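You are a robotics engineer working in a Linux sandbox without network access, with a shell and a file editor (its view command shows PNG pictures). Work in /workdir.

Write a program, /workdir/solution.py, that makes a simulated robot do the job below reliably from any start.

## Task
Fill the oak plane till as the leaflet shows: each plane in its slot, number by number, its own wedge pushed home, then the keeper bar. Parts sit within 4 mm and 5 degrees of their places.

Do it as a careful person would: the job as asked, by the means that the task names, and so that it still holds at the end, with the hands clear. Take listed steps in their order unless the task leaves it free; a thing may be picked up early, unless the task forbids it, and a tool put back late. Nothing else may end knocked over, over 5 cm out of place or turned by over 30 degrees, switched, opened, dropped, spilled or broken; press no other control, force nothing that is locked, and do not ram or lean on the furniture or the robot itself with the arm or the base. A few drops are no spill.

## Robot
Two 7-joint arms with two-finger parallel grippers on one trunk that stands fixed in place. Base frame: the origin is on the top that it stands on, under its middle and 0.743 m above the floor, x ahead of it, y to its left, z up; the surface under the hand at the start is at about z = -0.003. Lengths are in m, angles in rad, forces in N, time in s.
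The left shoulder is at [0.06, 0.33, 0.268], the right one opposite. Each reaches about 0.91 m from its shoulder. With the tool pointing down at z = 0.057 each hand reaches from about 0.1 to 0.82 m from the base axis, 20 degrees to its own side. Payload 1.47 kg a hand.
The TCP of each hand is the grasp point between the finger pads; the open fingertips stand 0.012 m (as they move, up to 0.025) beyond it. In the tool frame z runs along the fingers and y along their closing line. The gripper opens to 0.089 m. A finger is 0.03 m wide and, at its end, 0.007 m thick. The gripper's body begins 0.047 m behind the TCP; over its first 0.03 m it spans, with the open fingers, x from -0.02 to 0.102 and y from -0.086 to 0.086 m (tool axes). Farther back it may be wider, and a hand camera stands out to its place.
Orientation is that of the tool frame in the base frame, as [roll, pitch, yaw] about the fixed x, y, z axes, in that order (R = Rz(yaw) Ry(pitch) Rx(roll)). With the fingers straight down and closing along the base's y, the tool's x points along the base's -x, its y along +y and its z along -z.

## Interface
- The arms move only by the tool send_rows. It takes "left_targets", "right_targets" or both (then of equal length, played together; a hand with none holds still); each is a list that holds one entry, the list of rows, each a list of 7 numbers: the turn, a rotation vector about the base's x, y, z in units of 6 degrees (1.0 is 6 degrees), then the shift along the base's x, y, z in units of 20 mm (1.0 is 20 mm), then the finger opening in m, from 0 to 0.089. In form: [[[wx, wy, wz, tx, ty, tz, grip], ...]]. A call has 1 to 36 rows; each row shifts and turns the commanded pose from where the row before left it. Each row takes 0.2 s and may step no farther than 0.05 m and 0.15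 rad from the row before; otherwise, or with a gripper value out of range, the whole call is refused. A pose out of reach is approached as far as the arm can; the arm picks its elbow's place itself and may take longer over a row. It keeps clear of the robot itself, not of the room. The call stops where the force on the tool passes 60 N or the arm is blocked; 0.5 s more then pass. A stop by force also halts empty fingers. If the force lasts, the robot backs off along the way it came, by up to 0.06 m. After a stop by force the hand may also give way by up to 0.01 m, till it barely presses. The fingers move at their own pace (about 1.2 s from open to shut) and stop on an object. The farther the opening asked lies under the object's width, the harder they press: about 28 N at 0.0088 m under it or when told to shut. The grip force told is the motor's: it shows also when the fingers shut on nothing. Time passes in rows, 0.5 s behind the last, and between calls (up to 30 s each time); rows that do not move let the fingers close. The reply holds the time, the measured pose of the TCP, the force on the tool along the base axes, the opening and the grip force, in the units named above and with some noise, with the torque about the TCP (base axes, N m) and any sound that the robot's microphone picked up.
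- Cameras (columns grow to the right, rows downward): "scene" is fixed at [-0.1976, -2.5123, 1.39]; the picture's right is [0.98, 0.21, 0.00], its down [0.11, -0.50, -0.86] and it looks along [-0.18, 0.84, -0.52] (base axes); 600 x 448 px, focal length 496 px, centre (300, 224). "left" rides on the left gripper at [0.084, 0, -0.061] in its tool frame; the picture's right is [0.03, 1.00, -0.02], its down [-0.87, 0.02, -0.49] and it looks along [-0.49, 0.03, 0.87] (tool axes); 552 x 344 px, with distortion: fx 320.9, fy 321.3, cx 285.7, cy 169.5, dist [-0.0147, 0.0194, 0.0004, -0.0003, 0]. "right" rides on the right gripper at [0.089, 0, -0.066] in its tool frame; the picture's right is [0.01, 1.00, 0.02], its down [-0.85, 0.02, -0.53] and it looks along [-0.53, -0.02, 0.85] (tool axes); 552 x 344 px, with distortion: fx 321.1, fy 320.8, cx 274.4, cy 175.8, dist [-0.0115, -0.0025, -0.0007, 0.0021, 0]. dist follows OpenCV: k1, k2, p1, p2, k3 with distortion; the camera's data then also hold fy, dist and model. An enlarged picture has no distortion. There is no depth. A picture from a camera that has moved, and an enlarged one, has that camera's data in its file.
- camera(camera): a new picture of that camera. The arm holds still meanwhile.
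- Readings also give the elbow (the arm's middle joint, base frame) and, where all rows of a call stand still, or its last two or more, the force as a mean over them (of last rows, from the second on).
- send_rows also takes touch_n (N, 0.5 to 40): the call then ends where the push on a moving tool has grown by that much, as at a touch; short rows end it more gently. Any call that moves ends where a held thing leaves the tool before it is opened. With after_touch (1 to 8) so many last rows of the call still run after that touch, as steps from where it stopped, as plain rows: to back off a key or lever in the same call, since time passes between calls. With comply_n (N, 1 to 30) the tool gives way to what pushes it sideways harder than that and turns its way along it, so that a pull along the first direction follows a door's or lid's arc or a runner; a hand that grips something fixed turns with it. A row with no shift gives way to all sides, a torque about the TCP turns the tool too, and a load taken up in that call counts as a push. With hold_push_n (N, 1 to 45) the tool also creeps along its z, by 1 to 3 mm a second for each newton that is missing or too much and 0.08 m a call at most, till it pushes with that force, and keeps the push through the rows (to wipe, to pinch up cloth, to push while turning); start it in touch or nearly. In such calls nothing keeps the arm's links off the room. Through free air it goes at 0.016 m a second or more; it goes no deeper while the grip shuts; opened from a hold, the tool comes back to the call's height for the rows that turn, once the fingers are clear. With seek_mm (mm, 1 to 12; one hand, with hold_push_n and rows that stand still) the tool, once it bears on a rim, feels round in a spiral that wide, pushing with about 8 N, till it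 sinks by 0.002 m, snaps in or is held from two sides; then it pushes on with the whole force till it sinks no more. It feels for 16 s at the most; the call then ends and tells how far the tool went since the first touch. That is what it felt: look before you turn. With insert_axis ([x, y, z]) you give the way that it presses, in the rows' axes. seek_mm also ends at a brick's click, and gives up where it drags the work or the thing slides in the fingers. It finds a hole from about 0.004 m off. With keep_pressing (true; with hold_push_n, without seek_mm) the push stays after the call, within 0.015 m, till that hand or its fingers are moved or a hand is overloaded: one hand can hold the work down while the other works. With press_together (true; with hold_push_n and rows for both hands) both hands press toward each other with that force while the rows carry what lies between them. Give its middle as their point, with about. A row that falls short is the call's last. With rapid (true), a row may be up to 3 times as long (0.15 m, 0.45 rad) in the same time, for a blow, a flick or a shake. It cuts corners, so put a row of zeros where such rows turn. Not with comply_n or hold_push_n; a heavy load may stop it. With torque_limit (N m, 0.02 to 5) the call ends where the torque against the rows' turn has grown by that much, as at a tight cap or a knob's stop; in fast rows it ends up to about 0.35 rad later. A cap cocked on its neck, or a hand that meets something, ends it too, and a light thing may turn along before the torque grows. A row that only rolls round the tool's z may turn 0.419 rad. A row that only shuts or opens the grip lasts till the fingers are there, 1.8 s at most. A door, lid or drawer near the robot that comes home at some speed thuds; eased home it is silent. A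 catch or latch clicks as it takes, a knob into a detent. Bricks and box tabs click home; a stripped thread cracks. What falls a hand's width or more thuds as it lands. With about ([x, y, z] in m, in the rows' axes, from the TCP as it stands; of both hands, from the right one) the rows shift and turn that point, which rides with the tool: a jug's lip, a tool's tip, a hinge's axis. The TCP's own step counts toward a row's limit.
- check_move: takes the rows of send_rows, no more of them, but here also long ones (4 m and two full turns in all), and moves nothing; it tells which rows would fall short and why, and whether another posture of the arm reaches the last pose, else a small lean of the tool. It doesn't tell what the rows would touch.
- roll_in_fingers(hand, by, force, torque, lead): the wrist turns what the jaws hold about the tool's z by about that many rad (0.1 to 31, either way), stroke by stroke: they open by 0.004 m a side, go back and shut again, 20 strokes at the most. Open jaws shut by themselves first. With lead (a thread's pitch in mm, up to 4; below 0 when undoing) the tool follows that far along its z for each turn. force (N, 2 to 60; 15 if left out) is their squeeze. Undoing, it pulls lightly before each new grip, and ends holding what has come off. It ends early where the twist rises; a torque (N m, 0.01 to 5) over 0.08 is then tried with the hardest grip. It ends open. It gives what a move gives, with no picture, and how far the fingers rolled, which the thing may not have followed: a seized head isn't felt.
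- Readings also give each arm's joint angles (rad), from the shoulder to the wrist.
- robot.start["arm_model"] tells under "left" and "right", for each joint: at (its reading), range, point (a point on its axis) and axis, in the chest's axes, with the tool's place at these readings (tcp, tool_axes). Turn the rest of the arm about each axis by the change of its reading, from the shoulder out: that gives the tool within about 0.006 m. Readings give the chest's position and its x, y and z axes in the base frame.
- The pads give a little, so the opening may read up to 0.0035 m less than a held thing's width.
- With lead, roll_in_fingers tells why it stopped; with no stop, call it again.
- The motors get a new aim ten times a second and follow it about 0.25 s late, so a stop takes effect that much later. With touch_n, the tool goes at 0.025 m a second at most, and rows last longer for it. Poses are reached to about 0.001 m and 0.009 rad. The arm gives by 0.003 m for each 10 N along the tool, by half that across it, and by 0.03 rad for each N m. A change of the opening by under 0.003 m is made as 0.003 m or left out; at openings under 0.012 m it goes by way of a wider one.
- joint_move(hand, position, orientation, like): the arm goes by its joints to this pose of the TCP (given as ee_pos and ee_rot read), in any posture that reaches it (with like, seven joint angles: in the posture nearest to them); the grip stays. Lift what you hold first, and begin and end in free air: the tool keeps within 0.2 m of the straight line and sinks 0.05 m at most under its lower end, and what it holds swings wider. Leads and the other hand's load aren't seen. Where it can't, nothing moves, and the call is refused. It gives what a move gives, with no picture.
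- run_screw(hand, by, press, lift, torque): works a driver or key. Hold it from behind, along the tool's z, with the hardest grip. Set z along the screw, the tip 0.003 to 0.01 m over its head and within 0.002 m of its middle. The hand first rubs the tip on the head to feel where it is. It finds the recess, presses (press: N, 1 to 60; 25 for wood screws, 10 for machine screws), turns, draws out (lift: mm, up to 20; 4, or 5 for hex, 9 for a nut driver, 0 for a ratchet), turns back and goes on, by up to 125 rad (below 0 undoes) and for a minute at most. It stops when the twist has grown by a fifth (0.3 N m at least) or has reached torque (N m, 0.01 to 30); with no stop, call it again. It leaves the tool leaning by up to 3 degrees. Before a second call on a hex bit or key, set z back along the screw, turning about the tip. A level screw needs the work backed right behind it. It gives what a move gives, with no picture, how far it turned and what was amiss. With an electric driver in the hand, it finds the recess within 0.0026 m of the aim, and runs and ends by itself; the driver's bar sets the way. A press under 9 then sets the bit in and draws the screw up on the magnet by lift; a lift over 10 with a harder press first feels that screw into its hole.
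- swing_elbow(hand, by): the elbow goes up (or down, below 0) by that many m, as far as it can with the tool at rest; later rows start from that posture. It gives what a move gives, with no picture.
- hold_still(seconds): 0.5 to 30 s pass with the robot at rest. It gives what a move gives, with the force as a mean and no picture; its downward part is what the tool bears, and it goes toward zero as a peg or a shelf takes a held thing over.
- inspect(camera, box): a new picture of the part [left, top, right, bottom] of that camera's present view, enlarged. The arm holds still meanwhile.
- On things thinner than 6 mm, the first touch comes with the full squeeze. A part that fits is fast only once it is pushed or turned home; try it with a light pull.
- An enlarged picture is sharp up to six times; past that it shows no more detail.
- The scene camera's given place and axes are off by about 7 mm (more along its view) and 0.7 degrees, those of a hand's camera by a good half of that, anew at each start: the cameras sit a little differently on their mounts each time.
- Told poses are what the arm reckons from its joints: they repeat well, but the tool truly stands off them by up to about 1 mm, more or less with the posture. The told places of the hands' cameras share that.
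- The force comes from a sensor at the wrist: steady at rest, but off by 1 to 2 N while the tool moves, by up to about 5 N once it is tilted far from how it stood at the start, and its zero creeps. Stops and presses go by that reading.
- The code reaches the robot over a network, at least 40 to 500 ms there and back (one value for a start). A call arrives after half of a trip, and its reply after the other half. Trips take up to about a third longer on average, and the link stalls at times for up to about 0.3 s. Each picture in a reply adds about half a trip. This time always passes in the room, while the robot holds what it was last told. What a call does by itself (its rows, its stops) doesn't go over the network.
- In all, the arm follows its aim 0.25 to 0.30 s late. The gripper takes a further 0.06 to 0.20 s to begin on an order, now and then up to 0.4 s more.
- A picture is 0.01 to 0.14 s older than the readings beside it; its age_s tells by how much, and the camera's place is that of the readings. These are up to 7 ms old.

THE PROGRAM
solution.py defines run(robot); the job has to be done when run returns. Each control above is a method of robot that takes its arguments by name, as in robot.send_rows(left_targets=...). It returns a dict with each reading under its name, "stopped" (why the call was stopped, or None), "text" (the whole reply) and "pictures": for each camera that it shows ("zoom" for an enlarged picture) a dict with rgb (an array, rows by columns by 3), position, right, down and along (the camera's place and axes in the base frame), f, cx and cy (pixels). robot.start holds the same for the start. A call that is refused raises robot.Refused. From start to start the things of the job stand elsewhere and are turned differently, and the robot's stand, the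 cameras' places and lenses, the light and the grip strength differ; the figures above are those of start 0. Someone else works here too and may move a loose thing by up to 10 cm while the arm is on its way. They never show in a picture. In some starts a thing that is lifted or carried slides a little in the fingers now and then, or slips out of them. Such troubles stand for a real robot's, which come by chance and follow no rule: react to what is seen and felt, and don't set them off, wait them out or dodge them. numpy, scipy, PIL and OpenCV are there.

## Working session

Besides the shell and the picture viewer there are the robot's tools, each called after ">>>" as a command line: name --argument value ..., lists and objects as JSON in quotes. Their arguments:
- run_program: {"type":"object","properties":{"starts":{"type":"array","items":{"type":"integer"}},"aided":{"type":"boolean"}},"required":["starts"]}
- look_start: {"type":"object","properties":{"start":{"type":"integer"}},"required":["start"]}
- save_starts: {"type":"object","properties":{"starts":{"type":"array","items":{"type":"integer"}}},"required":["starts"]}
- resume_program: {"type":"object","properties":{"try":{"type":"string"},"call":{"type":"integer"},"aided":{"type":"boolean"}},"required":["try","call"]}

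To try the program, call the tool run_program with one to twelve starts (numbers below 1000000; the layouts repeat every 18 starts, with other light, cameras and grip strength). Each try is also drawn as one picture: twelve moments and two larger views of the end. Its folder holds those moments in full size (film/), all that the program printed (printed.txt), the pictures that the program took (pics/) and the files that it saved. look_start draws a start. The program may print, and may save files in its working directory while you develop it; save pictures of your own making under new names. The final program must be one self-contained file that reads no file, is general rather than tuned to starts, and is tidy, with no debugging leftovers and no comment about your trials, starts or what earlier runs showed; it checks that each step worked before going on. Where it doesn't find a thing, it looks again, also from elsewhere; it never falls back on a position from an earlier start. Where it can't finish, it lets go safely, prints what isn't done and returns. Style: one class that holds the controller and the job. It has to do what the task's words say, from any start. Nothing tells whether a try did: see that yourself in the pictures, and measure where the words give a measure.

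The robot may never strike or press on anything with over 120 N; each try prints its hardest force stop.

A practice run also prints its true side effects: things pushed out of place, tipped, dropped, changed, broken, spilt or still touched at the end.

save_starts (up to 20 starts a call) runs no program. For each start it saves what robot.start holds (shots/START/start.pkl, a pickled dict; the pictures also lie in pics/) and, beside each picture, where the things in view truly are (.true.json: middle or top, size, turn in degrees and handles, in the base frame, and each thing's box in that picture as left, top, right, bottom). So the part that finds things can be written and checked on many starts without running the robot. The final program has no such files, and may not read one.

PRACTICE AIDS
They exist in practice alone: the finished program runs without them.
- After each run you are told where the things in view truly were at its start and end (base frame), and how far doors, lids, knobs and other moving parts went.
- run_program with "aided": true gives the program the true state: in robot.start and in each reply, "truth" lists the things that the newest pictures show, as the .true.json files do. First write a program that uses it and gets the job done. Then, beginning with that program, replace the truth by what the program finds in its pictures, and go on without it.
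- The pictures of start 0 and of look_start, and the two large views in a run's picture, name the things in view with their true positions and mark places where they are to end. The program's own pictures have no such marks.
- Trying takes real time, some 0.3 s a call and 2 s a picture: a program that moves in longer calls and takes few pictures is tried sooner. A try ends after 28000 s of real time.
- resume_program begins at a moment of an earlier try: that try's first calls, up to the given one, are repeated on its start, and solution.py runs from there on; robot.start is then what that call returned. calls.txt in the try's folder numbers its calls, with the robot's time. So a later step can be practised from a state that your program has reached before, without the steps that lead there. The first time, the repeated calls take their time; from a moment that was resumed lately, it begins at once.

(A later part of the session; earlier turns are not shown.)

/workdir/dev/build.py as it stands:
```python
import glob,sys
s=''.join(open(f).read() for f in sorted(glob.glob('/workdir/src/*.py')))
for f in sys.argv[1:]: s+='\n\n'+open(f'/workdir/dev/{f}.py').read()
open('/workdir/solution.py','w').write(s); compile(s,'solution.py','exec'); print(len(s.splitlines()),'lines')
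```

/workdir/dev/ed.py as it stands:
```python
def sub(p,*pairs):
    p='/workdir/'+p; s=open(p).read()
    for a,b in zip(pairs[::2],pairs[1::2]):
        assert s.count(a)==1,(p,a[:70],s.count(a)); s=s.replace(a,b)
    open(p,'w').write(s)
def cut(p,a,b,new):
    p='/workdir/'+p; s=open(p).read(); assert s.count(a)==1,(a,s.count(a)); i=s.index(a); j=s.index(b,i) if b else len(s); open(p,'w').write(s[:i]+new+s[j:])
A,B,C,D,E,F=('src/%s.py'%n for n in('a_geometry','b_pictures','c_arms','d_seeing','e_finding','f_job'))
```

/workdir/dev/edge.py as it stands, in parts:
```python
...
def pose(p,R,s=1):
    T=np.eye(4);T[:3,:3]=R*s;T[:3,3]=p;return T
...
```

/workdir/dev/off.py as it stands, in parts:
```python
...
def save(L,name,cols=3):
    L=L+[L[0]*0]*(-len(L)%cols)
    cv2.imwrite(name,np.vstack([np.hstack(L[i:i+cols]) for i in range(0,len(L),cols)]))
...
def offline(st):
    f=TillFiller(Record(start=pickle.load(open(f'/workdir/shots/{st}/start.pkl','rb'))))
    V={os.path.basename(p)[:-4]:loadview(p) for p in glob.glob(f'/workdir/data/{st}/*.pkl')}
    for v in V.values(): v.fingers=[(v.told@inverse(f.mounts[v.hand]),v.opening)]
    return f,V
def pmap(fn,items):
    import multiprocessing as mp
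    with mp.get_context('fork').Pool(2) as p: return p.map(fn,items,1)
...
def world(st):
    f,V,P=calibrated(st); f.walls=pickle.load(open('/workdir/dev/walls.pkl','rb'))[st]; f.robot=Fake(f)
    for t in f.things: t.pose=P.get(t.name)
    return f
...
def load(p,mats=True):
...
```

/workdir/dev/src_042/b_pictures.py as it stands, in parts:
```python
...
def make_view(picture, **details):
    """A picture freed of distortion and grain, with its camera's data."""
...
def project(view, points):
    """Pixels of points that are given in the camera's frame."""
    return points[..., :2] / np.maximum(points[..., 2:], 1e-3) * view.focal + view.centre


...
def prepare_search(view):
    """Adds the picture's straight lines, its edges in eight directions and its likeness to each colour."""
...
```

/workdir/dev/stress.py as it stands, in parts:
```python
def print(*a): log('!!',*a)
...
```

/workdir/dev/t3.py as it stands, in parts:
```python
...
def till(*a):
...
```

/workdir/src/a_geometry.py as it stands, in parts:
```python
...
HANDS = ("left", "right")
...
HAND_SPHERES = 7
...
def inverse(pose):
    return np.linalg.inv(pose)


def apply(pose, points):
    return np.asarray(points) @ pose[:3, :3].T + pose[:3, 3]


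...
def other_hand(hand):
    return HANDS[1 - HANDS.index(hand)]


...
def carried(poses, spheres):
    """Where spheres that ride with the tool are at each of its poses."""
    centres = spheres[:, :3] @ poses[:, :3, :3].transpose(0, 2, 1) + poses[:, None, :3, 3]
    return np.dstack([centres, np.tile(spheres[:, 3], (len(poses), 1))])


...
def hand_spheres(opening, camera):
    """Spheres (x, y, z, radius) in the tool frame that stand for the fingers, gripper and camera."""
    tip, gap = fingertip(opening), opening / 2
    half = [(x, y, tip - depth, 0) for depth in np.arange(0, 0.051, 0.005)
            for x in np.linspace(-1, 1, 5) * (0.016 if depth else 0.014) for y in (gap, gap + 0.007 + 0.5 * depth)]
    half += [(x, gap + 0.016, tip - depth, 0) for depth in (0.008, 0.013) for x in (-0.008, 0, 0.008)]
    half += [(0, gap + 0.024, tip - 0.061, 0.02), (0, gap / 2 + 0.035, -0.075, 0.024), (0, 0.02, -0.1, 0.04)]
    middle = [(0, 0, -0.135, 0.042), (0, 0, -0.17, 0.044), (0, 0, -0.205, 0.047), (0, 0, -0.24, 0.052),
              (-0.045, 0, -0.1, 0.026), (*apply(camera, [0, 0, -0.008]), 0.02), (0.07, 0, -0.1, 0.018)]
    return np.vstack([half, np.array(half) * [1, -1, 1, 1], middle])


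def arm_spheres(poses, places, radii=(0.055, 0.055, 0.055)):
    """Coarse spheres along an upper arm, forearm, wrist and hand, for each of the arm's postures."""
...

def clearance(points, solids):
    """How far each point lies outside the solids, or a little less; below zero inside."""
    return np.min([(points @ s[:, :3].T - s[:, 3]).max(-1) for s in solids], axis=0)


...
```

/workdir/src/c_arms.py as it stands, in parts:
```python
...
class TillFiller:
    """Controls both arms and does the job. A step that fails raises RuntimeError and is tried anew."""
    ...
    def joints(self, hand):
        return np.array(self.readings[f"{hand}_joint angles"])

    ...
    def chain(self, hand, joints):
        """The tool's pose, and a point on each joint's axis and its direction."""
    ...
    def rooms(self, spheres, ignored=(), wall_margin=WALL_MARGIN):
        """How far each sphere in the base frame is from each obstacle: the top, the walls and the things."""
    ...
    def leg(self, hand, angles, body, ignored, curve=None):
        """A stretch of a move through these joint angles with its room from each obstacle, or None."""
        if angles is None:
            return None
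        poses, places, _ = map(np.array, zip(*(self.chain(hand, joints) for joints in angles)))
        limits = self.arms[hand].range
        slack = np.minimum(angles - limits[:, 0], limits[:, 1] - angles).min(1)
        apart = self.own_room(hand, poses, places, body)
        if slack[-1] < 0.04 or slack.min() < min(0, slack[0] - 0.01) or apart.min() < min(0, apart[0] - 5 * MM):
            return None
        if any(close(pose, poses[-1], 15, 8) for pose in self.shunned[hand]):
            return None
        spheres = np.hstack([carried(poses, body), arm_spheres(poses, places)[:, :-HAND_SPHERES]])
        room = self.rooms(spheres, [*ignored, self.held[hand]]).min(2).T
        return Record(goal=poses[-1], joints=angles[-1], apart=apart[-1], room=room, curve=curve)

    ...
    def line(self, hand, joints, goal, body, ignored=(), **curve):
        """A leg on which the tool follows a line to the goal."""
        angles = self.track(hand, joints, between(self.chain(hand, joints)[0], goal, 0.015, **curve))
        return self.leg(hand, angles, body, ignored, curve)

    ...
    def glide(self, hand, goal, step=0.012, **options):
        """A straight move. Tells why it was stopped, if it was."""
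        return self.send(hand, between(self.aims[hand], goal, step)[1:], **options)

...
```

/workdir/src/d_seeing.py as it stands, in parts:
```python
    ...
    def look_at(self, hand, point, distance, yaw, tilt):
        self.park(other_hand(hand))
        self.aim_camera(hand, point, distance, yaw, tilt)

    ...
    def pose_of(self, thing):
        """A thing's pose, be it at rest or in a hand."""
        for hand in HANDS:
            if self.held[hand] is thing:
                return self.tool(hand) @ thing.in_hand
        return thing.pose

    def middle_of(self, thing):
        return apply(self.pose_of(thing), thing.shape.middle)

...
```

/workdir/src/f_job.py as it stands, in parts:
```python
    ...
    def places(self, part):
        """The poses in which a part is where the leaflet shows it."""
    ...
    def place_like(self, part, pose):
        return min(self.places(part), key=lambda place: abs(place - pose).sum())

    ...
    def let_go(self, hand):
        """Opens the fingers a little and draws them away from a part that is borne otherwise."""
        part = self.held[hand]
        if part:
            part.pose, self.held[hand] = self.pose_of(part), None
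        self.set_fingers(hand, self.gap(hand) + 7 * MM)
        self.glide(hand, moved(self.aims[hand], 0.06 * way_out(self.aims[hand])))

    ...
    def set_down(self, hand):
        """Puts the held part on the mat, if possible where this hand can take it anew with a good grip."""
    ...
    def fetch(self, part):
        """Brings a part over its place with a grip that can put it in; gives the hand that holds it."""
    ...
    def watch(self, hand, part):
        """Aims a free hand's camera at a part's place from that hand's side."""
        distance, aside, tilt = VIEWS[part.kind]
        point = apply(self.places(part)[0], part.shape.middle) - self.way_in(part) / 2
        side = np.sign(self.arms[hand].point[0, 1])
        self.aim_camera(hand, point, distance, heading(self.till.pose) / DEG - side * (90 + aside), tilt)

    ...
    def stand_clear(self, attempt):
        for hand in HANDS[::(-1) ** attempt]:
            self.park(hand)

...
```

```bash
cd /workdir/dev && cat > t38.py <<'E'
from off import *
for n in ('s0116','s0187'):
    f,views,d,by=load('../runs/042_start10/%s.pkl'%n,mats=False)
    q=f.joints('left'); pose,pl,_=f.chain('left',q); print(q); print((pl*1e3).round().tolist(),f.walls)
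    sp=arm_spheres(pose[None],pl[None])[0]; r=f.rooms(sp); print((r[1:3]*1e3).round(), (r[-1]*1e3).round(), f.middle_of(f.leaflet))
print({k:(v.get('centre'),v.get('size')) for k,v in d['state']['truth'].items() if 'plane' not in k and 'wedge' not in k})
E
python3 t38.py; ls ../shots/10/pics ../runs/042_start10/*.png ../runs/042_start10/film | head -30
```

```text
[ 0.32 -0.97 -0.64  2.28 -0.41  2.2  -2.84]
[[60.0, 330.0, 268.0], [60.0, 330.0, 268.0], [-169.0, 407.0, 434.0], [-136.0, 429.0, 469.0], [185.0, 517.0, 580.0], [185.0, 517.0, 580.0], [207.0, 506.0, 459.0]] [array([ 0.1 , -1.  , -0.  , -0.59]), array([-0.99, -0.11, -0.  , -0.77])]
[[207. 174. 142. 109.  90.  80.  71.  61.  52.  42.  33.  33.  46.  40.  53.  56. 108.  44. 120.  92.]
 [611. 684. 757. 830. 795. 740. 685. 631. 576. 521. 466. 466. 446. 407. 446. 470. 582. 527. 505. 543.]] [432. 515. 603. 693. 680. 644. 611. 582. 557. 537. 522. 522. 445. 472. 458. 445. 512. 499. 428. 471.] [ 0.63 -0.03  0.13]
[ 0.58 -0.98 -0.48  2.94 -0.02  1.03 -2.91]
[[60.0, 330.0, 268.0], [60.0, 330.0, 268.0], [-143.0, 463.0, 432.0], [-108.0, 469.0, 471.0], [211.0, 340.0, 399.0], [211.0, 340.0, 399.0], [282.0, 283.0, 316.0]] [array([ 0.1 , -1.  , -0.  , -0.59]), array([-0.99, -0.11, -0.  , -0.77])]
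[[207. 157. 106.  55.  53.  79. 106. 132. 159. 185. 212. 212. 275. 246. 277. 295. 320. 299. 372. 357.]
 [611. 673. 735. 798. 762. 712. 661. 611. 561. 511. 460. 460. 396. 395. 405. 403. 514. 420. 433. 434.]] [432. 514. 600. 689. 671. 612. 554. 496. 438. 381. 323. 323. 214. 260. 231. 208. 311. 233. 215. 222.] [ 0.63 -0.03  0.13]
{'oak keeper': ([0.519, -0.456, 0.005], [0.265, 0.022, 0.013]), 'paper leaflet': ([0.629, -0.034, 0.131], [0.42, 0.193, 0.265]), 'oak till': ([0.362, 0.005, 0.05], [0.257, 0.213, 0.104]), 'flat blue tin': ([0.458, -0.741, 0.008], [0.051, 0.051, 0.018])}
../runs/042_start10/film.png

../runs/042_start10/film:
00_0s.png
01_43s.png
02_110s.png
03_163s.png
04_235s.png
05_361s.png
06_557s.png
07_768s.png
08_971s.png
09_1138s.png
10_1402s.png
11_1566s.png

../shots/10/pics:
000_left.json
000_left.png
000_left.true.json
000_right.json
000_right.png
000_right.true.json
000_scene.json
000_scene.png
000_scene.true.json
```

```bash
cd /workdir/dev && cat > t39.py <<'E'
from off import *
L=[]
for st in (10,0,3,13):
    S=pickle.load(open(f'../shots/{st}/start.pkl','rb')); v=make_view(S['pictures']['scene']); im=cv2.resize(np.asarray(S['pictures']['scene']['rgb'])[...,::-1],None,fx=3,fy=3,interpolation=cv2.INTER_CUBIC)
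    for p in ([-.136,.429,.469],[.185,.517,.58],[-.108,.469,.471],[.211,.34,.399]):
        u=project(v,apply(inverse(v.told),p))*3; cv2.circle(im,tuple(u.astype(int)),5,(0,0,255),-1)
    L.append(im[0:620,600:1400])
save(L,'/tmp/a.png',2)
E
python3 t39.py
```

```text
(no output)
```

View /tmp/a.png

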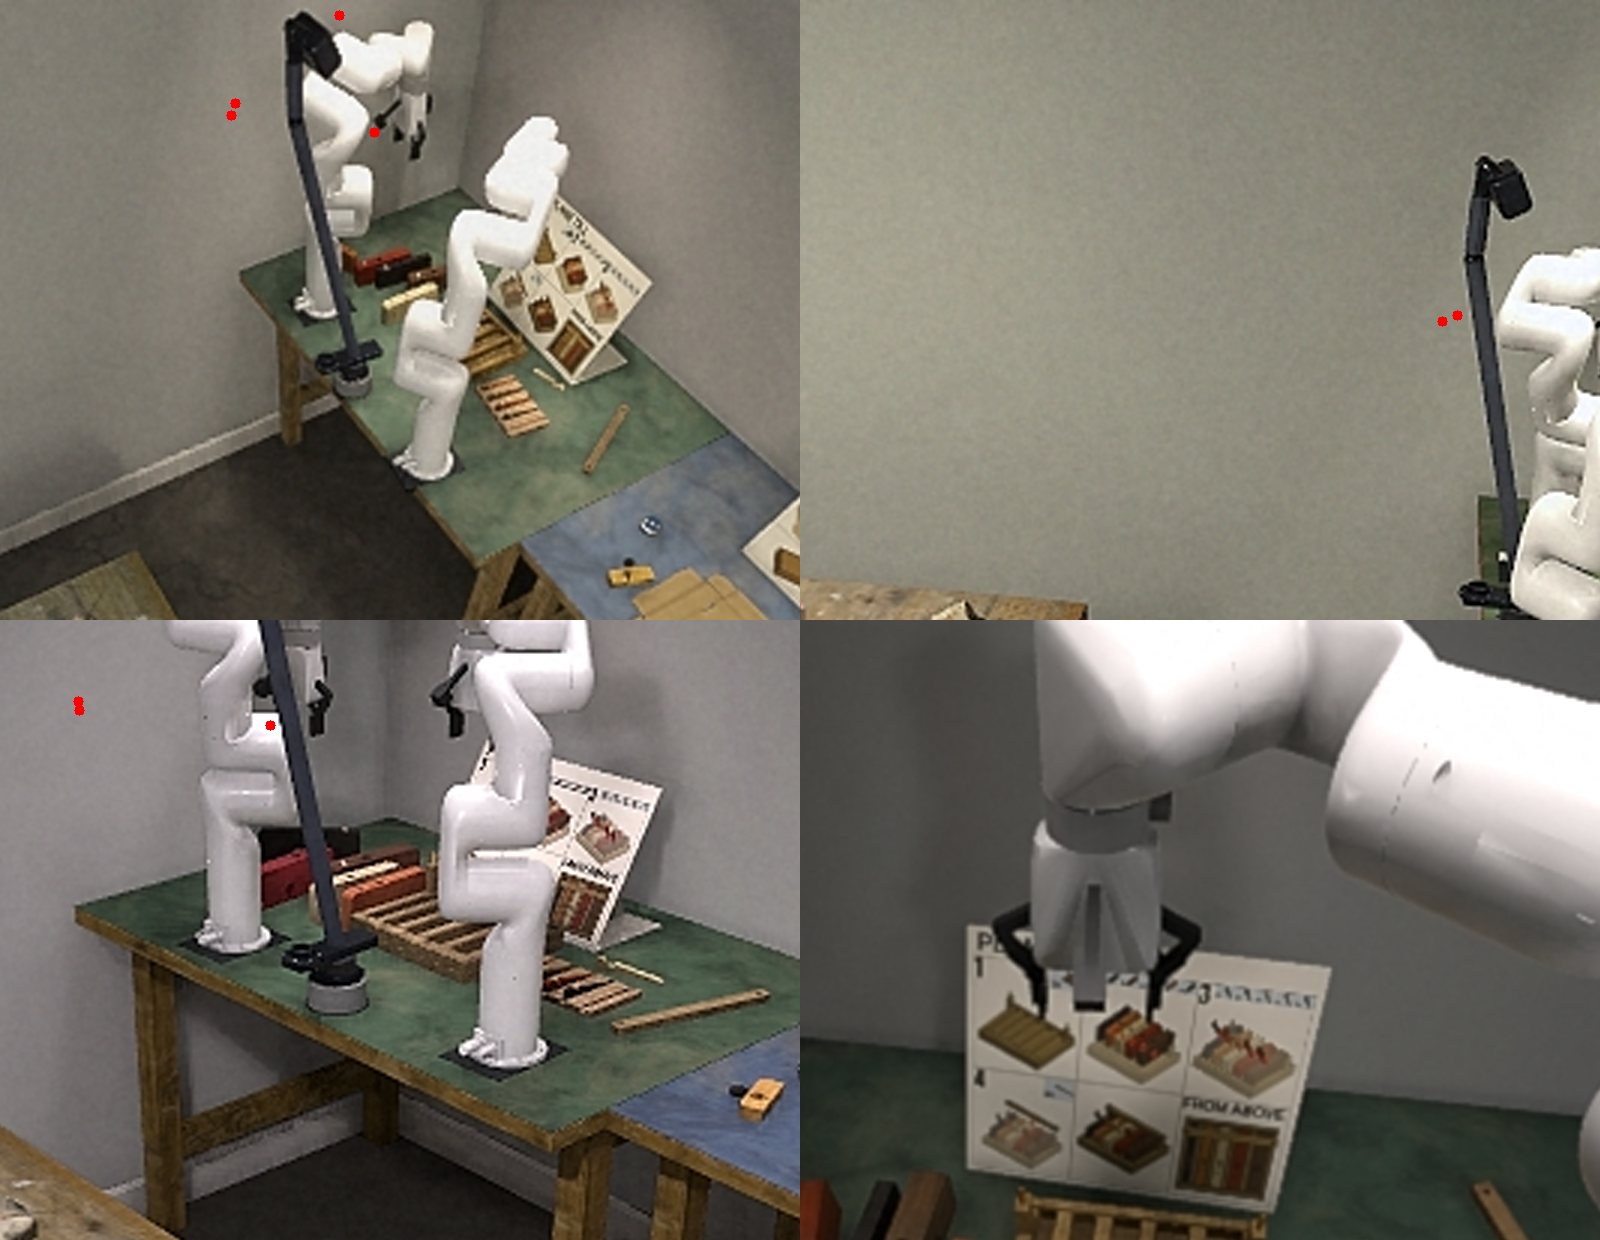

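```bash
cd /workdir/dev && cat > t40.py <<'E'
from off import *
f=TillFiller(Record(start=pickle.load(open('/workdir/shots/0/start.pkl','rb'))))
R=[]
for p in glob.glob('../runs/0[1-4]*/[sfv]0*.pkl'):
    try: S=pickle.load(open(p,'rb'))['state']
    except Exception: continue
    if len(S['walls'])<2: continue
    pose,pl,ax=f.chain('left',np.array(S['readings']['left_joint angles'])); w=S['walls'][0]
    R.append((p[8:],pl[3]@w[:3]-w[3],ax[3]@w[:3],pl[5]@w[:3]-w[3],ax[5]@w[:3]))
print(len(R))
for name,i in (('elbow',1),('wrist',3)):
    for s in (1,-1):
        print(name,'side',s); seen=set()
        for r in sorted(R,key=lambda r:r[i]+s*.06*r[i+1]):
            if r[0][:11] in seen: continue
            seen.add(r[0][:11]); print('   ',r[0],'d %.0f cos %.2f'%(r[i]*1e3,r[i+1]))
            if len(seen)>3: break
for r in R:
    if r[0] in('042_start10/s0116.pkl','042_start10/s0187.pkl'): print(r)
L=[]
for st in range(18):
    S=pickle.load(open(f'../shots/{st}/start.pkl','rb')); g=TillFiller(Record(start=S)); v=make_view(S['pictures']['scene']); im=cv2.resize(np.asarray(S['pictures']['scene']['rgb'])[...,::-1],None,fx=3,fy=3,interpolation=cv2.INTER_CUBIC); U=[]
    for h in HANDS:
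        pose,pl,ax=g.chain(h,g.joints(h))
        for k in (1,3,5):
            u=(project(v,apply(inverse(v.told),[pl[k],pl[k]+.1*ax[k],pl[k]-.1*ax[k]]))*3+1).astype(int); U.append(u)
            cv2.line(im,tuple(u[0]),tuple(u[1]),(0,0,255),2); cv2.line(im,tuple(u[0]),tuple(u[2]),(255,0,0),2)
    U=np.vstack(U); lo,hi=U.min(0)-60,U.max(0)+60
    if (lo>-100).all() and (hi<[1900,1400]).all(): L.append((max(hi-lo),cv2.resize(cv2.getRectSubPix(im,(int(max(hi-lo)),)*2,tuple(map(float,(lo+hi)/2))),(520,520))))
save([x[1] for x in sorted(L,key=lambda x:-x[0])[:6]],'/tmp/a.png',3)
E
python3 t40.py
```

```text
4993
elbow side 1
    042_start10/s0187.pkl d 113 cos -0.85
    041_start13/s0419.pkl d 132 cos -0.83
    017_start6/f0219_oak_till.pkl d 147 cos -0.87
    042_start6/f0346_oak_till.pkl d 154 cos -0.93
elbow side -1
    042_start10/s0187.pkl d 113 cos -0.85
    017_start9/s0210.pkl d 140 cos -0.48
    041_start13/s0419.pkl d 132 cos -0.83
    017_start6/f0265_cream_plane.pkl d 145 cos -0.79
wrist side 1
    042_start10/s0116.pkl d 93 cos -0.99
    042_start2/f0682_brown_wedge.pkl d 86 cos -0.80
    042_start6/f0149_cream_plane.pkl d 104 cos -0.94
    038_start3/s0062.pkl d 99 cos -0.87
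wrist side -1
    018_start17/f0104_orange_plane.pkl d 126 cos 0.19
    042_start2/f0682_brown_wedge.pkl d 86 cos -0.80
    042_start10/f0152_orange_plane.pkl d 133 cos -0.06
    042_start6/f0246_brown_plane.pkl d 140 cos -0.11
('042_start10/s0187.pkl', np.float64(0.11278138004662458), np.float64(-0.8536909215554858), np.float64(0.27170252476059187), np.float64(-0.8563913943338922))
('042_start10/s0116.pkl', np.float64(0.1499998746756624), np.float64(-0.8695667745066943), np.float64(0.0929595491811076), np.float64(-0.9927344128287992))
```

View /tmp/a.png

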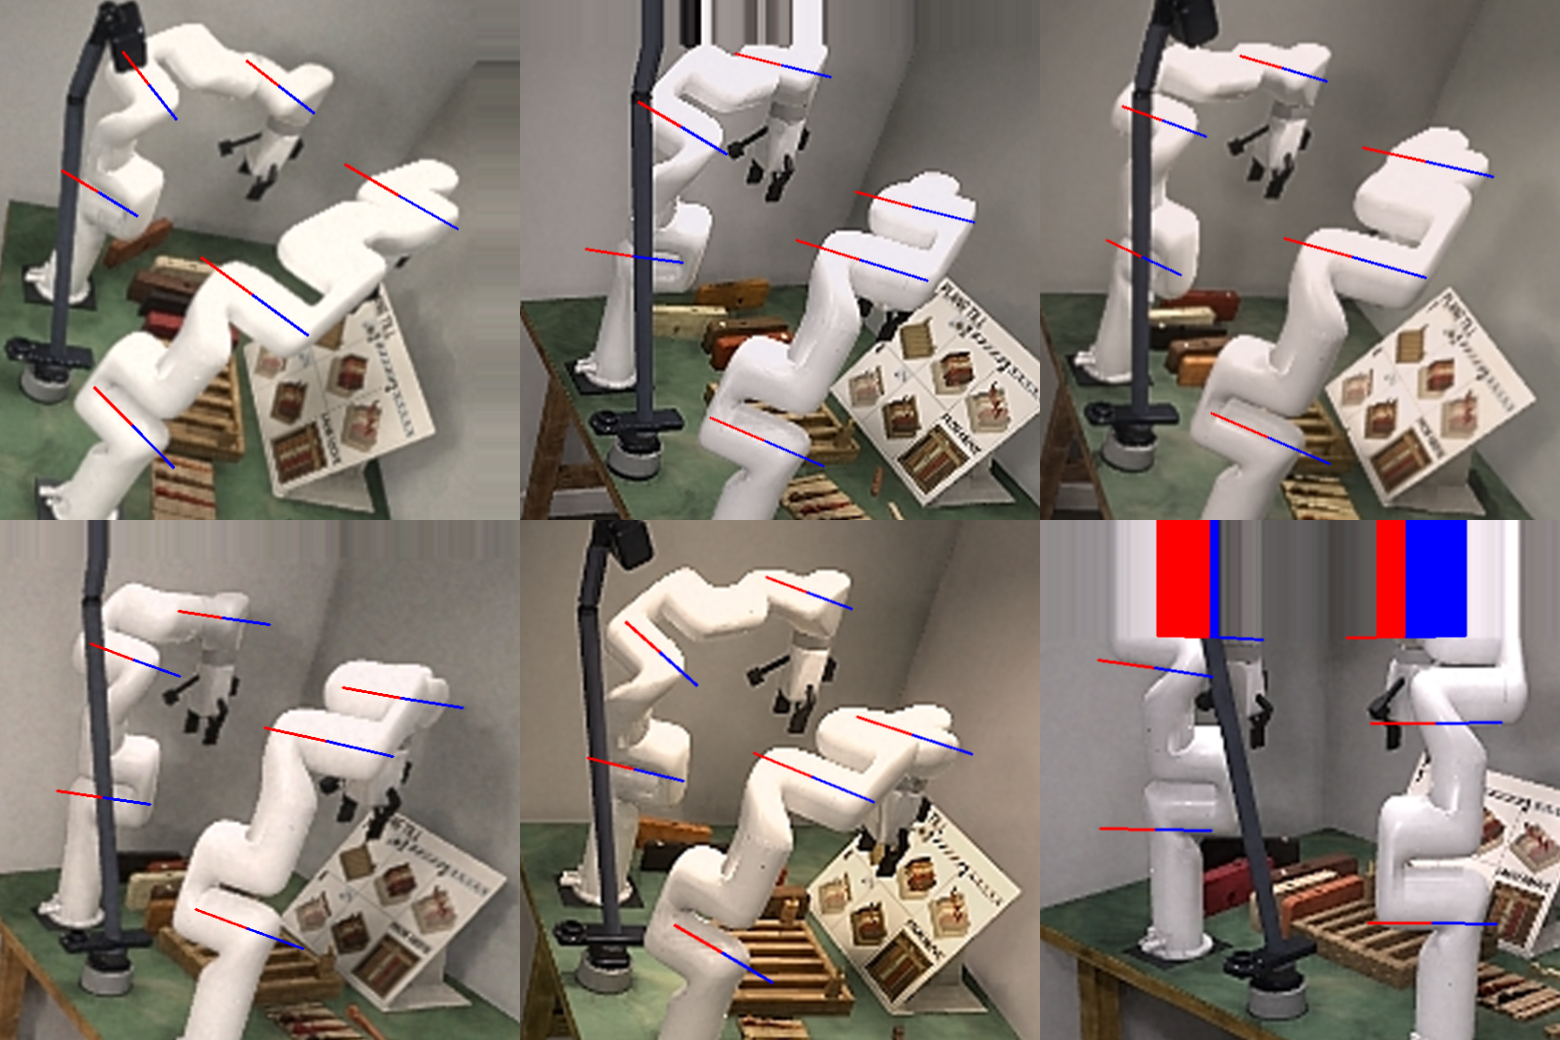

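```bash
cd /workdir/dev && cat > e53.py <<'E'
from ed import *
sub(A,'''def clearance(points''','''def housing_spheres(places, outward):
    """Spheres where the forearm juts out beside the elbow and in beside the wrist; outward are the joints' axes."""
    line = np.linspace(places[:, 3], places[:, 5], 5, axis=1)
    centres = np.hstack([line[:, :3] + 0.085 * outward[:, 3:4], line[:, 3:] - 0.05 * outward[:, 5:6]])
    return np.insert(centres, 3, 0.055, axis=2)


def clearance(points''',
'''    half += [(0, gap + 0.024, tip''','''    half += [(x, gap + 0.038, tip - depth, 0) for depth in (0.055, 0.07) for x in (-0.018, 0.018)]
    half += [(0, gap + 0.024, tip''')
sub(C,'''        poses, places, _ = map(''','''        poses, places, axes = map(''',
'''        spheres = np.hstack([carried(poses, body), arm_spheres(poses, places)[:, :-HAND_SPHERES]])
''','''        spheres = np.hstack([carried(poses, body), arm_spheres(poses, places)[:, :-HAND_SPHERES],
                             housing_spheres(places, axes * np.sign(self.arms[hand].point[0, 1]))])
''')
E
python3 e53.py; grep -l "world(" t*.py; head -40 $(grep -l "world(" t*.py | sort -V | tail -2) | cut -c1-220
```

```text
t11.py
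t12.py
t17.py
t18.py
t19.py
t22.py
t23.py
t24.py
t26.py
top.py
==> t26.py <==
from off import *
def one(a):
    st,idx=a
    V=offline(st)[1]; f=world(st); out=[]
    for p in f.parts[:idx]: p.pose=f.places(p)[0]; p.done=True
    part=f.parts[idx]; pose=part.pose
    for h in HANDS: f.park(h)
    for hand in HANDS:
        o=other_hand(hand)
        for g in f.free_grips(part):
            if g.what[0]!=4 or g.roll: continue
            there=f.stance(hand,pose@g.entry,f.body(hand,g.opening),[part])
            if not there: continue
            res=[]
            with f.supposing(hand,there.joints):
                for along,across,op in ((26,21,0),(26,-21,0),(40,21,0),(40,-21,0),(4,42,0),(4,-42,0),(25,42,0),(25,-42,0),(45,42,0),(45,-42,0),(40,0,.028),(50,0,.028),(60,0,.028)):
                    body=f.body(o,op); tips=apply(pose,np.array([along*f.scale,across,20])*MM)
                    for aside,ahead,yaw in itertools.product((0,15,25,35,45) if across else (0,),(0,20,-20,35,-35,45),(0,180,90,-90) if across else (0,180)):
                        R=turn(-np.sign(across)*aside*DEG*pose[:3,0])@turn(ahead*DEG*pose[:3,1])@pointing(heading(pose)+yaw*DEG)
                        if f.stance(o,frame(tips-fingertip(op)*R[:,2]-.005*UP,R),body): res.append('%d,%d:%d/%d/%d'%(along,across,aside,ahead,yaw)); break
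            out.append('%d %s %s %s'%(st,hand,g.what[1::2],' '.join(res)))
    return '\n'.join(out)
print(*pmap(one,[(5,8),(13,9)]),sep='\n')

==> top.py <==
from off import *
COL={'black':(40,40,40),'orange':(0,140,255),'cream':(200,240,250),'red':(30,30,220),'brown':(30,70,120),'oak':(120,180,210),'paper':(255,255,255)}
def topview(f,title='',k=420):
    im=np.full((int(.9*k),int(1.55*k),3),(70,110,70),np.uint8)
    px=lambda p:np.c_[(.85-p[:,1])*k,(.85-p[:,0])*k].astype(np.int32)
    for t in [f.till,f.leaflet]+f.parts:
        if t.pose is None: continue
        P=f.pose_of(t); cv2.fillConvexPoly(im,cv2.convexHull(px(apply(P,t.shape.lines[:,0]))),COL[t.colour])
        e=apply(P,[t.shape.middle-[t.shape.size[0]/2,0,0]]); cv2.circle(im,tuple(px(e)[0]),2,(255,0,0),-1)
    for w in f.walls:
        p=w[:3]*w[3]; d=np.array([-w[1],w[0],0]); q=px(np.array([p+2*d,p-2*d])); cv2.line(im,tuple(q[0]),tuple(q[1]),(255,255,255),1)
    for h in HANDS: cv2.circle(im,tuple(px(f.arms[h].point[:1])[0]),int(.065*k),(200,200,200),-1)
    cv2.putText(im,title,(5,15),0,.5,(0,255,255)); return im
if __name__=='__main__':
    save([topview(world(int(s)),s) for s in sys.argv[1:]],'/workdir/pics/top.png',2)
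```

```bash
cd /workdir/dev && cat > t41.py <<'E'
"""whole job with the fake robot on all layouts"""
from off import *
def one(st):
    V=offline(st)[1]; f=world(st); out=[]; t0=time.time()
    f.mat_views=[prepare_search(v) for n,v in V.items() if re.fullmatch('[lr][0-9]',n)]
    f.shoot=f.faces_back=f.measure=f.measure_in_hand=lambda *a,**k:None
    def close_on(h,pt,g): out.append('%s%s:%s%s'%(pt.colour[:2],pt.kind[0],h[0],','.join(map(str,g.what[:3])))+(' c%.0f'%g.cost if g.cost>1.4 else '')); f.robot.width=g.width; return TillFiller.close_on(f,h,pt,g)
    def sd(h): out.append('SETDOWN'); TillFiller.set_down(f,h)
    f.close_on=close_on; f.set_down=sd
    try:
        for h in HANDS:
            for yaw,tilt in ((-90,-10),(-90,25),(90,15)): f.look_at(h,f.till.pose[:3,3],.42,yaw,tilt)
        for p in f.parts:
            h=f.fetch(p); f.watch(other_hand(h),p); f.glide(h,f.place_like(p,f.pose_of(p))@inverse(p.in_hand)); f.let_go(h); p.done=True
        f.stand_clear(0)
    except RuntimeError as e: out.append('FAIL '+str(e))
    return '%d %.0fs '%(st,time.time()-t0)+' '.join(out)
import re
print(*pmap(one,[int(a) for a in sys.argv[1:]] or range(18)),sep='\n')
E
time python3 t41.py
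```

```text
0 18s blp:l0,0,24 orp:l0,0,18 c2 crp:l-12,0,18 c2 rep:l0,0,24 brp:l0,0,24 blw:r4,30,13 orw:l4,10,13 crw:r4,40,13 c5 rew:l4,10,13 brw:l4,20,13 oak:r0,-15,18
1 11s blp:l24,0,24 orp:l0,0,24 crp:l0,0,24 rep:l0,0,24 brp:l12,0,24 blw:r4,50,13 c3 orw:l4,10,13 crw:l4,30,13 rew:l4,10,13 brw:r4,50,13 oak:r0,15,18 c4
2 12s blp:l0,0,24 orp:l0,0,18 crp:l0,0,18 rep:l0,0,18 brp:l0,0,18 blw:r4,20,13 orw:r4,50,13 crw:r4,-10,13 SETDOWN crw:r4,40,13 rew:l4,10,13 brw:r4,10,13 oak:r0,0,18 c4
3 18s blp:l0,0,24 orp:l0,0,13 c3 crp:l0,0,24 rep:l0,0,24 brp:l0,0,24 blw:l4,10,13 orw:l4,30,13 c2 crw:r4,20,13 rew:l4,10,13 brw:l4,20,13 oak:r0,-30,18 c4
4 13s blp:l0,0,24 orp:l0,0,24 crp:l0,0,24 rep:l0,0,24 brp:l0,0,24 blw:l4,50,13 orw:r4,30,13 crw:r4,40,13 rew:r4,30,13 brw:r4,50,13 oak:r0,0,18 c4
5 22s blp:l0,0,24 orp:l0,0,24 crp:l12,0,18 c3 rep:l0,0,24 brp:l0,0,24 blw:r4,-10,13 SETDOWN blw:r4,50,13 orw:r4,10,13 c5 crw:l4,40,13 c4 rew:l4,10,13 brw:l4,10,13 oak:r0,0,18 c4
6 31s blp:l0,0,18 c3 orp:l0,-15,24 crp:l0,0,24 rep:r0,0,24 brp:l0,15,24 blw:r4,-20,13 SETDOWN blw:r4,50,13 orw:r4,-30,13 SETDOWN orw:r4,50,13 crw:r4,-10,13 SETDOWN crw:r4,50,13 rew:r4,-20,13 SETDOWN rew:r4,50,13 brw:r4,-20,13 SETDOWN brw:r4,50,13 oak:r0,0,18 c4
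7 24s blp:l-24,0,24 orp:l0,0,24 crp:l0,0,24 rep:l0,0,24 brp:l0,0,24 blw:l4,10,13 orw:r4,40,13 c4 crw:r4,50,13 c4 rew:l4,10,13 brw:l4,20,13 oak:r60,0,18 c5
8 18s blp:l12,0,24 c2 orp:l0,0,24 crp:l36,0,24 c2 rep:l0,0,24 brp:l0,0,24 blw:r4,-20,13 SETDOWN blw:r4,50,13 orw:l4,20,13 crw:r4,-20,13 SETDOWN crw:r4,50,13 rew:r4,-10,13 SETDOWN rew:r4,50,13 brw:r4,20,13 c4 oak:r0,15,18 c4
9 21s blp:l0,0,18 orp:l12,-15,18 crp:l0,0,24 rep:l0,0,24 brp:l0,0,24 blw:r4,-10,13 SETDOWN blw:r4,50,13 orw:l4,30,13 crw:r4,-10,13 SETDOWN crw:r4,50,13 rew:r4,-10,13 SETDOWN rew:r4,50,13 brw:l4,10,13 oak:r0,-15,18 c4
10 16s blp:l0,0,6 c6 orp:l-24,-15,18 c2 crp:l0,0,18 rep:l24,0,18 c2 brp:l0,0,18 blw:l4,10,13 orw:l4,40,13 crw:r4,50,13 c4 rew:l4,20,13 brw:l4,20,13 oak:r0,0,18 c4
11 24s blp:l-36,0,24 c2 orp:l0,0,18 c2 crp:l0,0,24 rep:l0,-15,24 brp:l24,0,24 blw:r4,-10,13 SETDOWN blw:r4,50,13 orw:l4,10,13 crw:r4,-10,13 SETDOWN crw:r4,50,13 rew:r4,-10,13 SETDOWN rew:r4,50,13 brw:r4,10,13 oak:r0,-15,18 c4
12 23s blp:l12,0,24 orp:l0,0,24 crp:l0,0,24 rep:l12,0,18 c3 brp:l0,0,24 blw:l4,20,13 orw:r4,50,13 crw:r4,50,13 rew:l4,10,13 brw:r4,30,13 oak:r0,-15,18 c4
13 24s blp:l0,0,6 c7 orp:l0,0,24 crp:l0,0,24 rep:l0,0,24 brp:l0,0,24 blw:r4,-10,13 SETDOWN blw:r4,50,13 orw:r4,-10,13 SETDOWN orw:r4,50,13 crw:r4,40,13 c5 rew:r4,-10,13 SETDOWN rew:r4,40,13 brw:r4,-10,13 SETDOWN brw:r4,40,13 oak:r0,0,18 c4
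14 23s blp:l12,0,24 orp:l0,0,24 crp:l0,0,24 rep:l0,0,24 brp:l0,-15,24 blw:r4,50,13 c4 orw:r4,50,13 crw:r4,50,13 rew:r4,0,13 SETDOWN rew:r4,50,13 brw:r4,40,13 oak:r0,0,18 c4
15 25s blp:l0,0,24 orp:l0,0,24 crp:l0,0,24 rep:l0,-15,24 brp:l0,0,24 blw:r4,-10,13 SETDOWN blw:r4,40,13 orw:l4,10,13 crw:r4,50,13 c4 rew:r4,-10,13 SETDOWN rew:r4,50,13 brw:l4,10,13 oak:r0,0,18 c4
16 18s blp:l0,0,24 orp:l12,0,13 c3 crp:l0,0,24 rep:l0,0,24 brp:l0,15,24 blw:l4,50,13 orw:l4,40,13 crw:l4,50,13 rew:r4,50,13 brw:r4,50,13 oak:r-20,0,18 c2
17 25s blp:l0,0,18 c3 orp:l0,0,24 crp:l0,0,24 rep:l0,0,18 c2 brp:l0,0,24 blw:r4,50,13 orw:l4,10,13 crw:r4,-20,13 SETDOWN crw:r4,50,13 rew:r4,-20,13 SETDOWN rew:r4,50,13 brw:r4,-10,13 SETDOWN brw:r4,50,13 oak:r20,0,18 c6
real	3m14.577s
user	6m6.174s
sys	0m1.697s
```

```bash
cd /workdir; for s in 10 13 2 17; do grep -m1 " grip " runs/042_start$s/log.txt; done; grep " grip " runs/016_start3/log.txt | head -3; grep " grip " runs/030_start16/log.txt | head -3; grep -h -B3 "didn't get round the .* plane" runs/030_start{14,5,9}/log.txt | cut -c1-190; for s in 14 5 9; do grep -h -B14 "didn't get round the .* plane" runs/030_start$s/log.txt | grep -E " grip |fit|MOVED"; done
```

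```text
 grip left (0,0,6,3,0) open 7 cost 6.7
 grip left (0,0,6,3,0) open 6 cost 7.0
 grip left (0,0,24,3,0) open 14 cost 0.6
 grip left (0,0,18,0,0) open 6 cost 3.4
 grip left (0,0,24,0,0) open 14
 grip left (0,0,13,0,0) open 10
 grip left (0,0,13,0,0) open 9
 grip left (0,0,24,3,0) open 14 cost 0.2
 grip left (12,0,13,0,0) open 11 cost 4.1
 grip left (0,0,24,3,0) open 14 cost 0.5
#123 262s l set_fingers<close_on 1 [315.1 310.9 63.6] [-179.9 0.1 1.2] F [0.0,-0.1,0.6] M [0.01,-0.01,0.01] g 0.0 22 
#124 264s l set_fingers<close_on 1 [315.1 310.9 63.5] [-179.9 0.1 1.2] F [0.1,-0.2,0.7] M [0.01,0.0,0.0] g 47.5 0 
#125 265s l close_on<pick 4 [314.9 311. 103.5] [-179.9 0.1 1.2] F [0.0,-0.1,0.5] M [0.01,-0.04,0.0] g 47.5 0 
!! Trouble: the fingers didn't get round the red plane.
--
 MOVED red plane [0.365,0.361,0.035] -173.0 0 [-0.001,0.072] by [-5. -56. 0.]
#114 272s l close_on<pick 4 {'touch_n': 6} [369.8 416.7 85.9] [179.9 0. 2.6] F [-0.4,-0.1,1.5] M [-0.06,-0.02,-0.01] g 52.0 0 STOP row 4 : touch
#115 274s l close_on<pick 3 [368.7 416.5 110.6] [180. -0.2 3.1] F [0.1,0.1,0.5] M [0.0,0.02,-0.01] g 52.0 0 
!! Trouble: the fingers didn't get round the red plane.
--
 MOVED brown plane [0.529,0.44,0.025] -179.0 0 [-0.008,0.059] by [86. 42. 0.]
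#128 276s l close_on<pick 4 {'touch_n': 6} [442.5 397.9 80.4] [180. 0. 1.9] F [-1.0,-0.2,1.9] M [0.0,0.01,0.04] g 53.2 0 STOP row 3 : touch
#129 278s l close_on<pick 2 [442.1 397.2 99.2] [179.9 0. 1.8] F [0.2,0.3,0.0] M [-0.06,0.04,0.0] g 53.2 0 
!! Trouble: the fingers didn't get round the brown plane.
 fit f0116_cream_plane seat share 0.81 of 66 change [0.7 -0. 0.5 0. 0.1 -0. ] ERR [-1.1 -0.9 0.6] 0.5
 grip left (0,0,24,3,0) open 14 cost 0.3
 fit f0120_red_plane pick share 0.80 of 39 change [-0.7 0.5 -0.1 0. 0. 0. ] ERR [-0.9 -0.2 0.1] 0.2
 MOVED red plane [0.31,0.247,0.029] -176.0 0 [-0.004,0.062] by [-6. -64. 0.]
 fit f0108_oak_till measure_place share 0.75 of 149 change [0.4 0.4 -0. 0. 0. -0.1] ERR [0. -0.7 -0.6] -0.3
 fit f0108_cream_plane seat share 0.72 of 66 change [-0.2 -0.1 -10.7 0.1 0.2 -0. ] ERR [-1.4 -0.4 0.2] -0.3
 grip left (0,0,24,3,0) open 14 cost 0.4
 fit f0112_red_plane pick share 0.80 of 45 change [0.5 -0.2 -0. 0. 0. -0. ] ERR [-0.7 -0.6 0.5] -0.2
 MOVED red plane [0.365,0.361,0.035] -173.0 0 [-0.001,0.072] by [-5. -56. 0.]
 fit f0122_oak_till measure_place share 0.81 of 181 change [0.2 0.5 0. 0. 0. -0.1] ERR [-1.5 0.3 -0.6] -0.4
 fit f0122_red_plane seat share 0.79 of 62 change [-0.4 0. 0.1 0. 0.4 -0. ] ERR [-1.9 0.9 -0.2] 0.6
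 grip left (0,0,24,3,0) open 14 cost 0.3
 fit f0126_brown_plane pick share 0.81 of 57 change [-0.5 0.1 -0.2 0. 0. -0.1] ERR [-0.5 -0.2 0.7] -0.2
 MOVED brown plane [0.529,0.44,0.025] -179.0 0 [-0.008,0.059] by [86. 42. 0.]
```

```bash
cd /workdir && python3 dev/build.py log
```

```text
2205 lines
```

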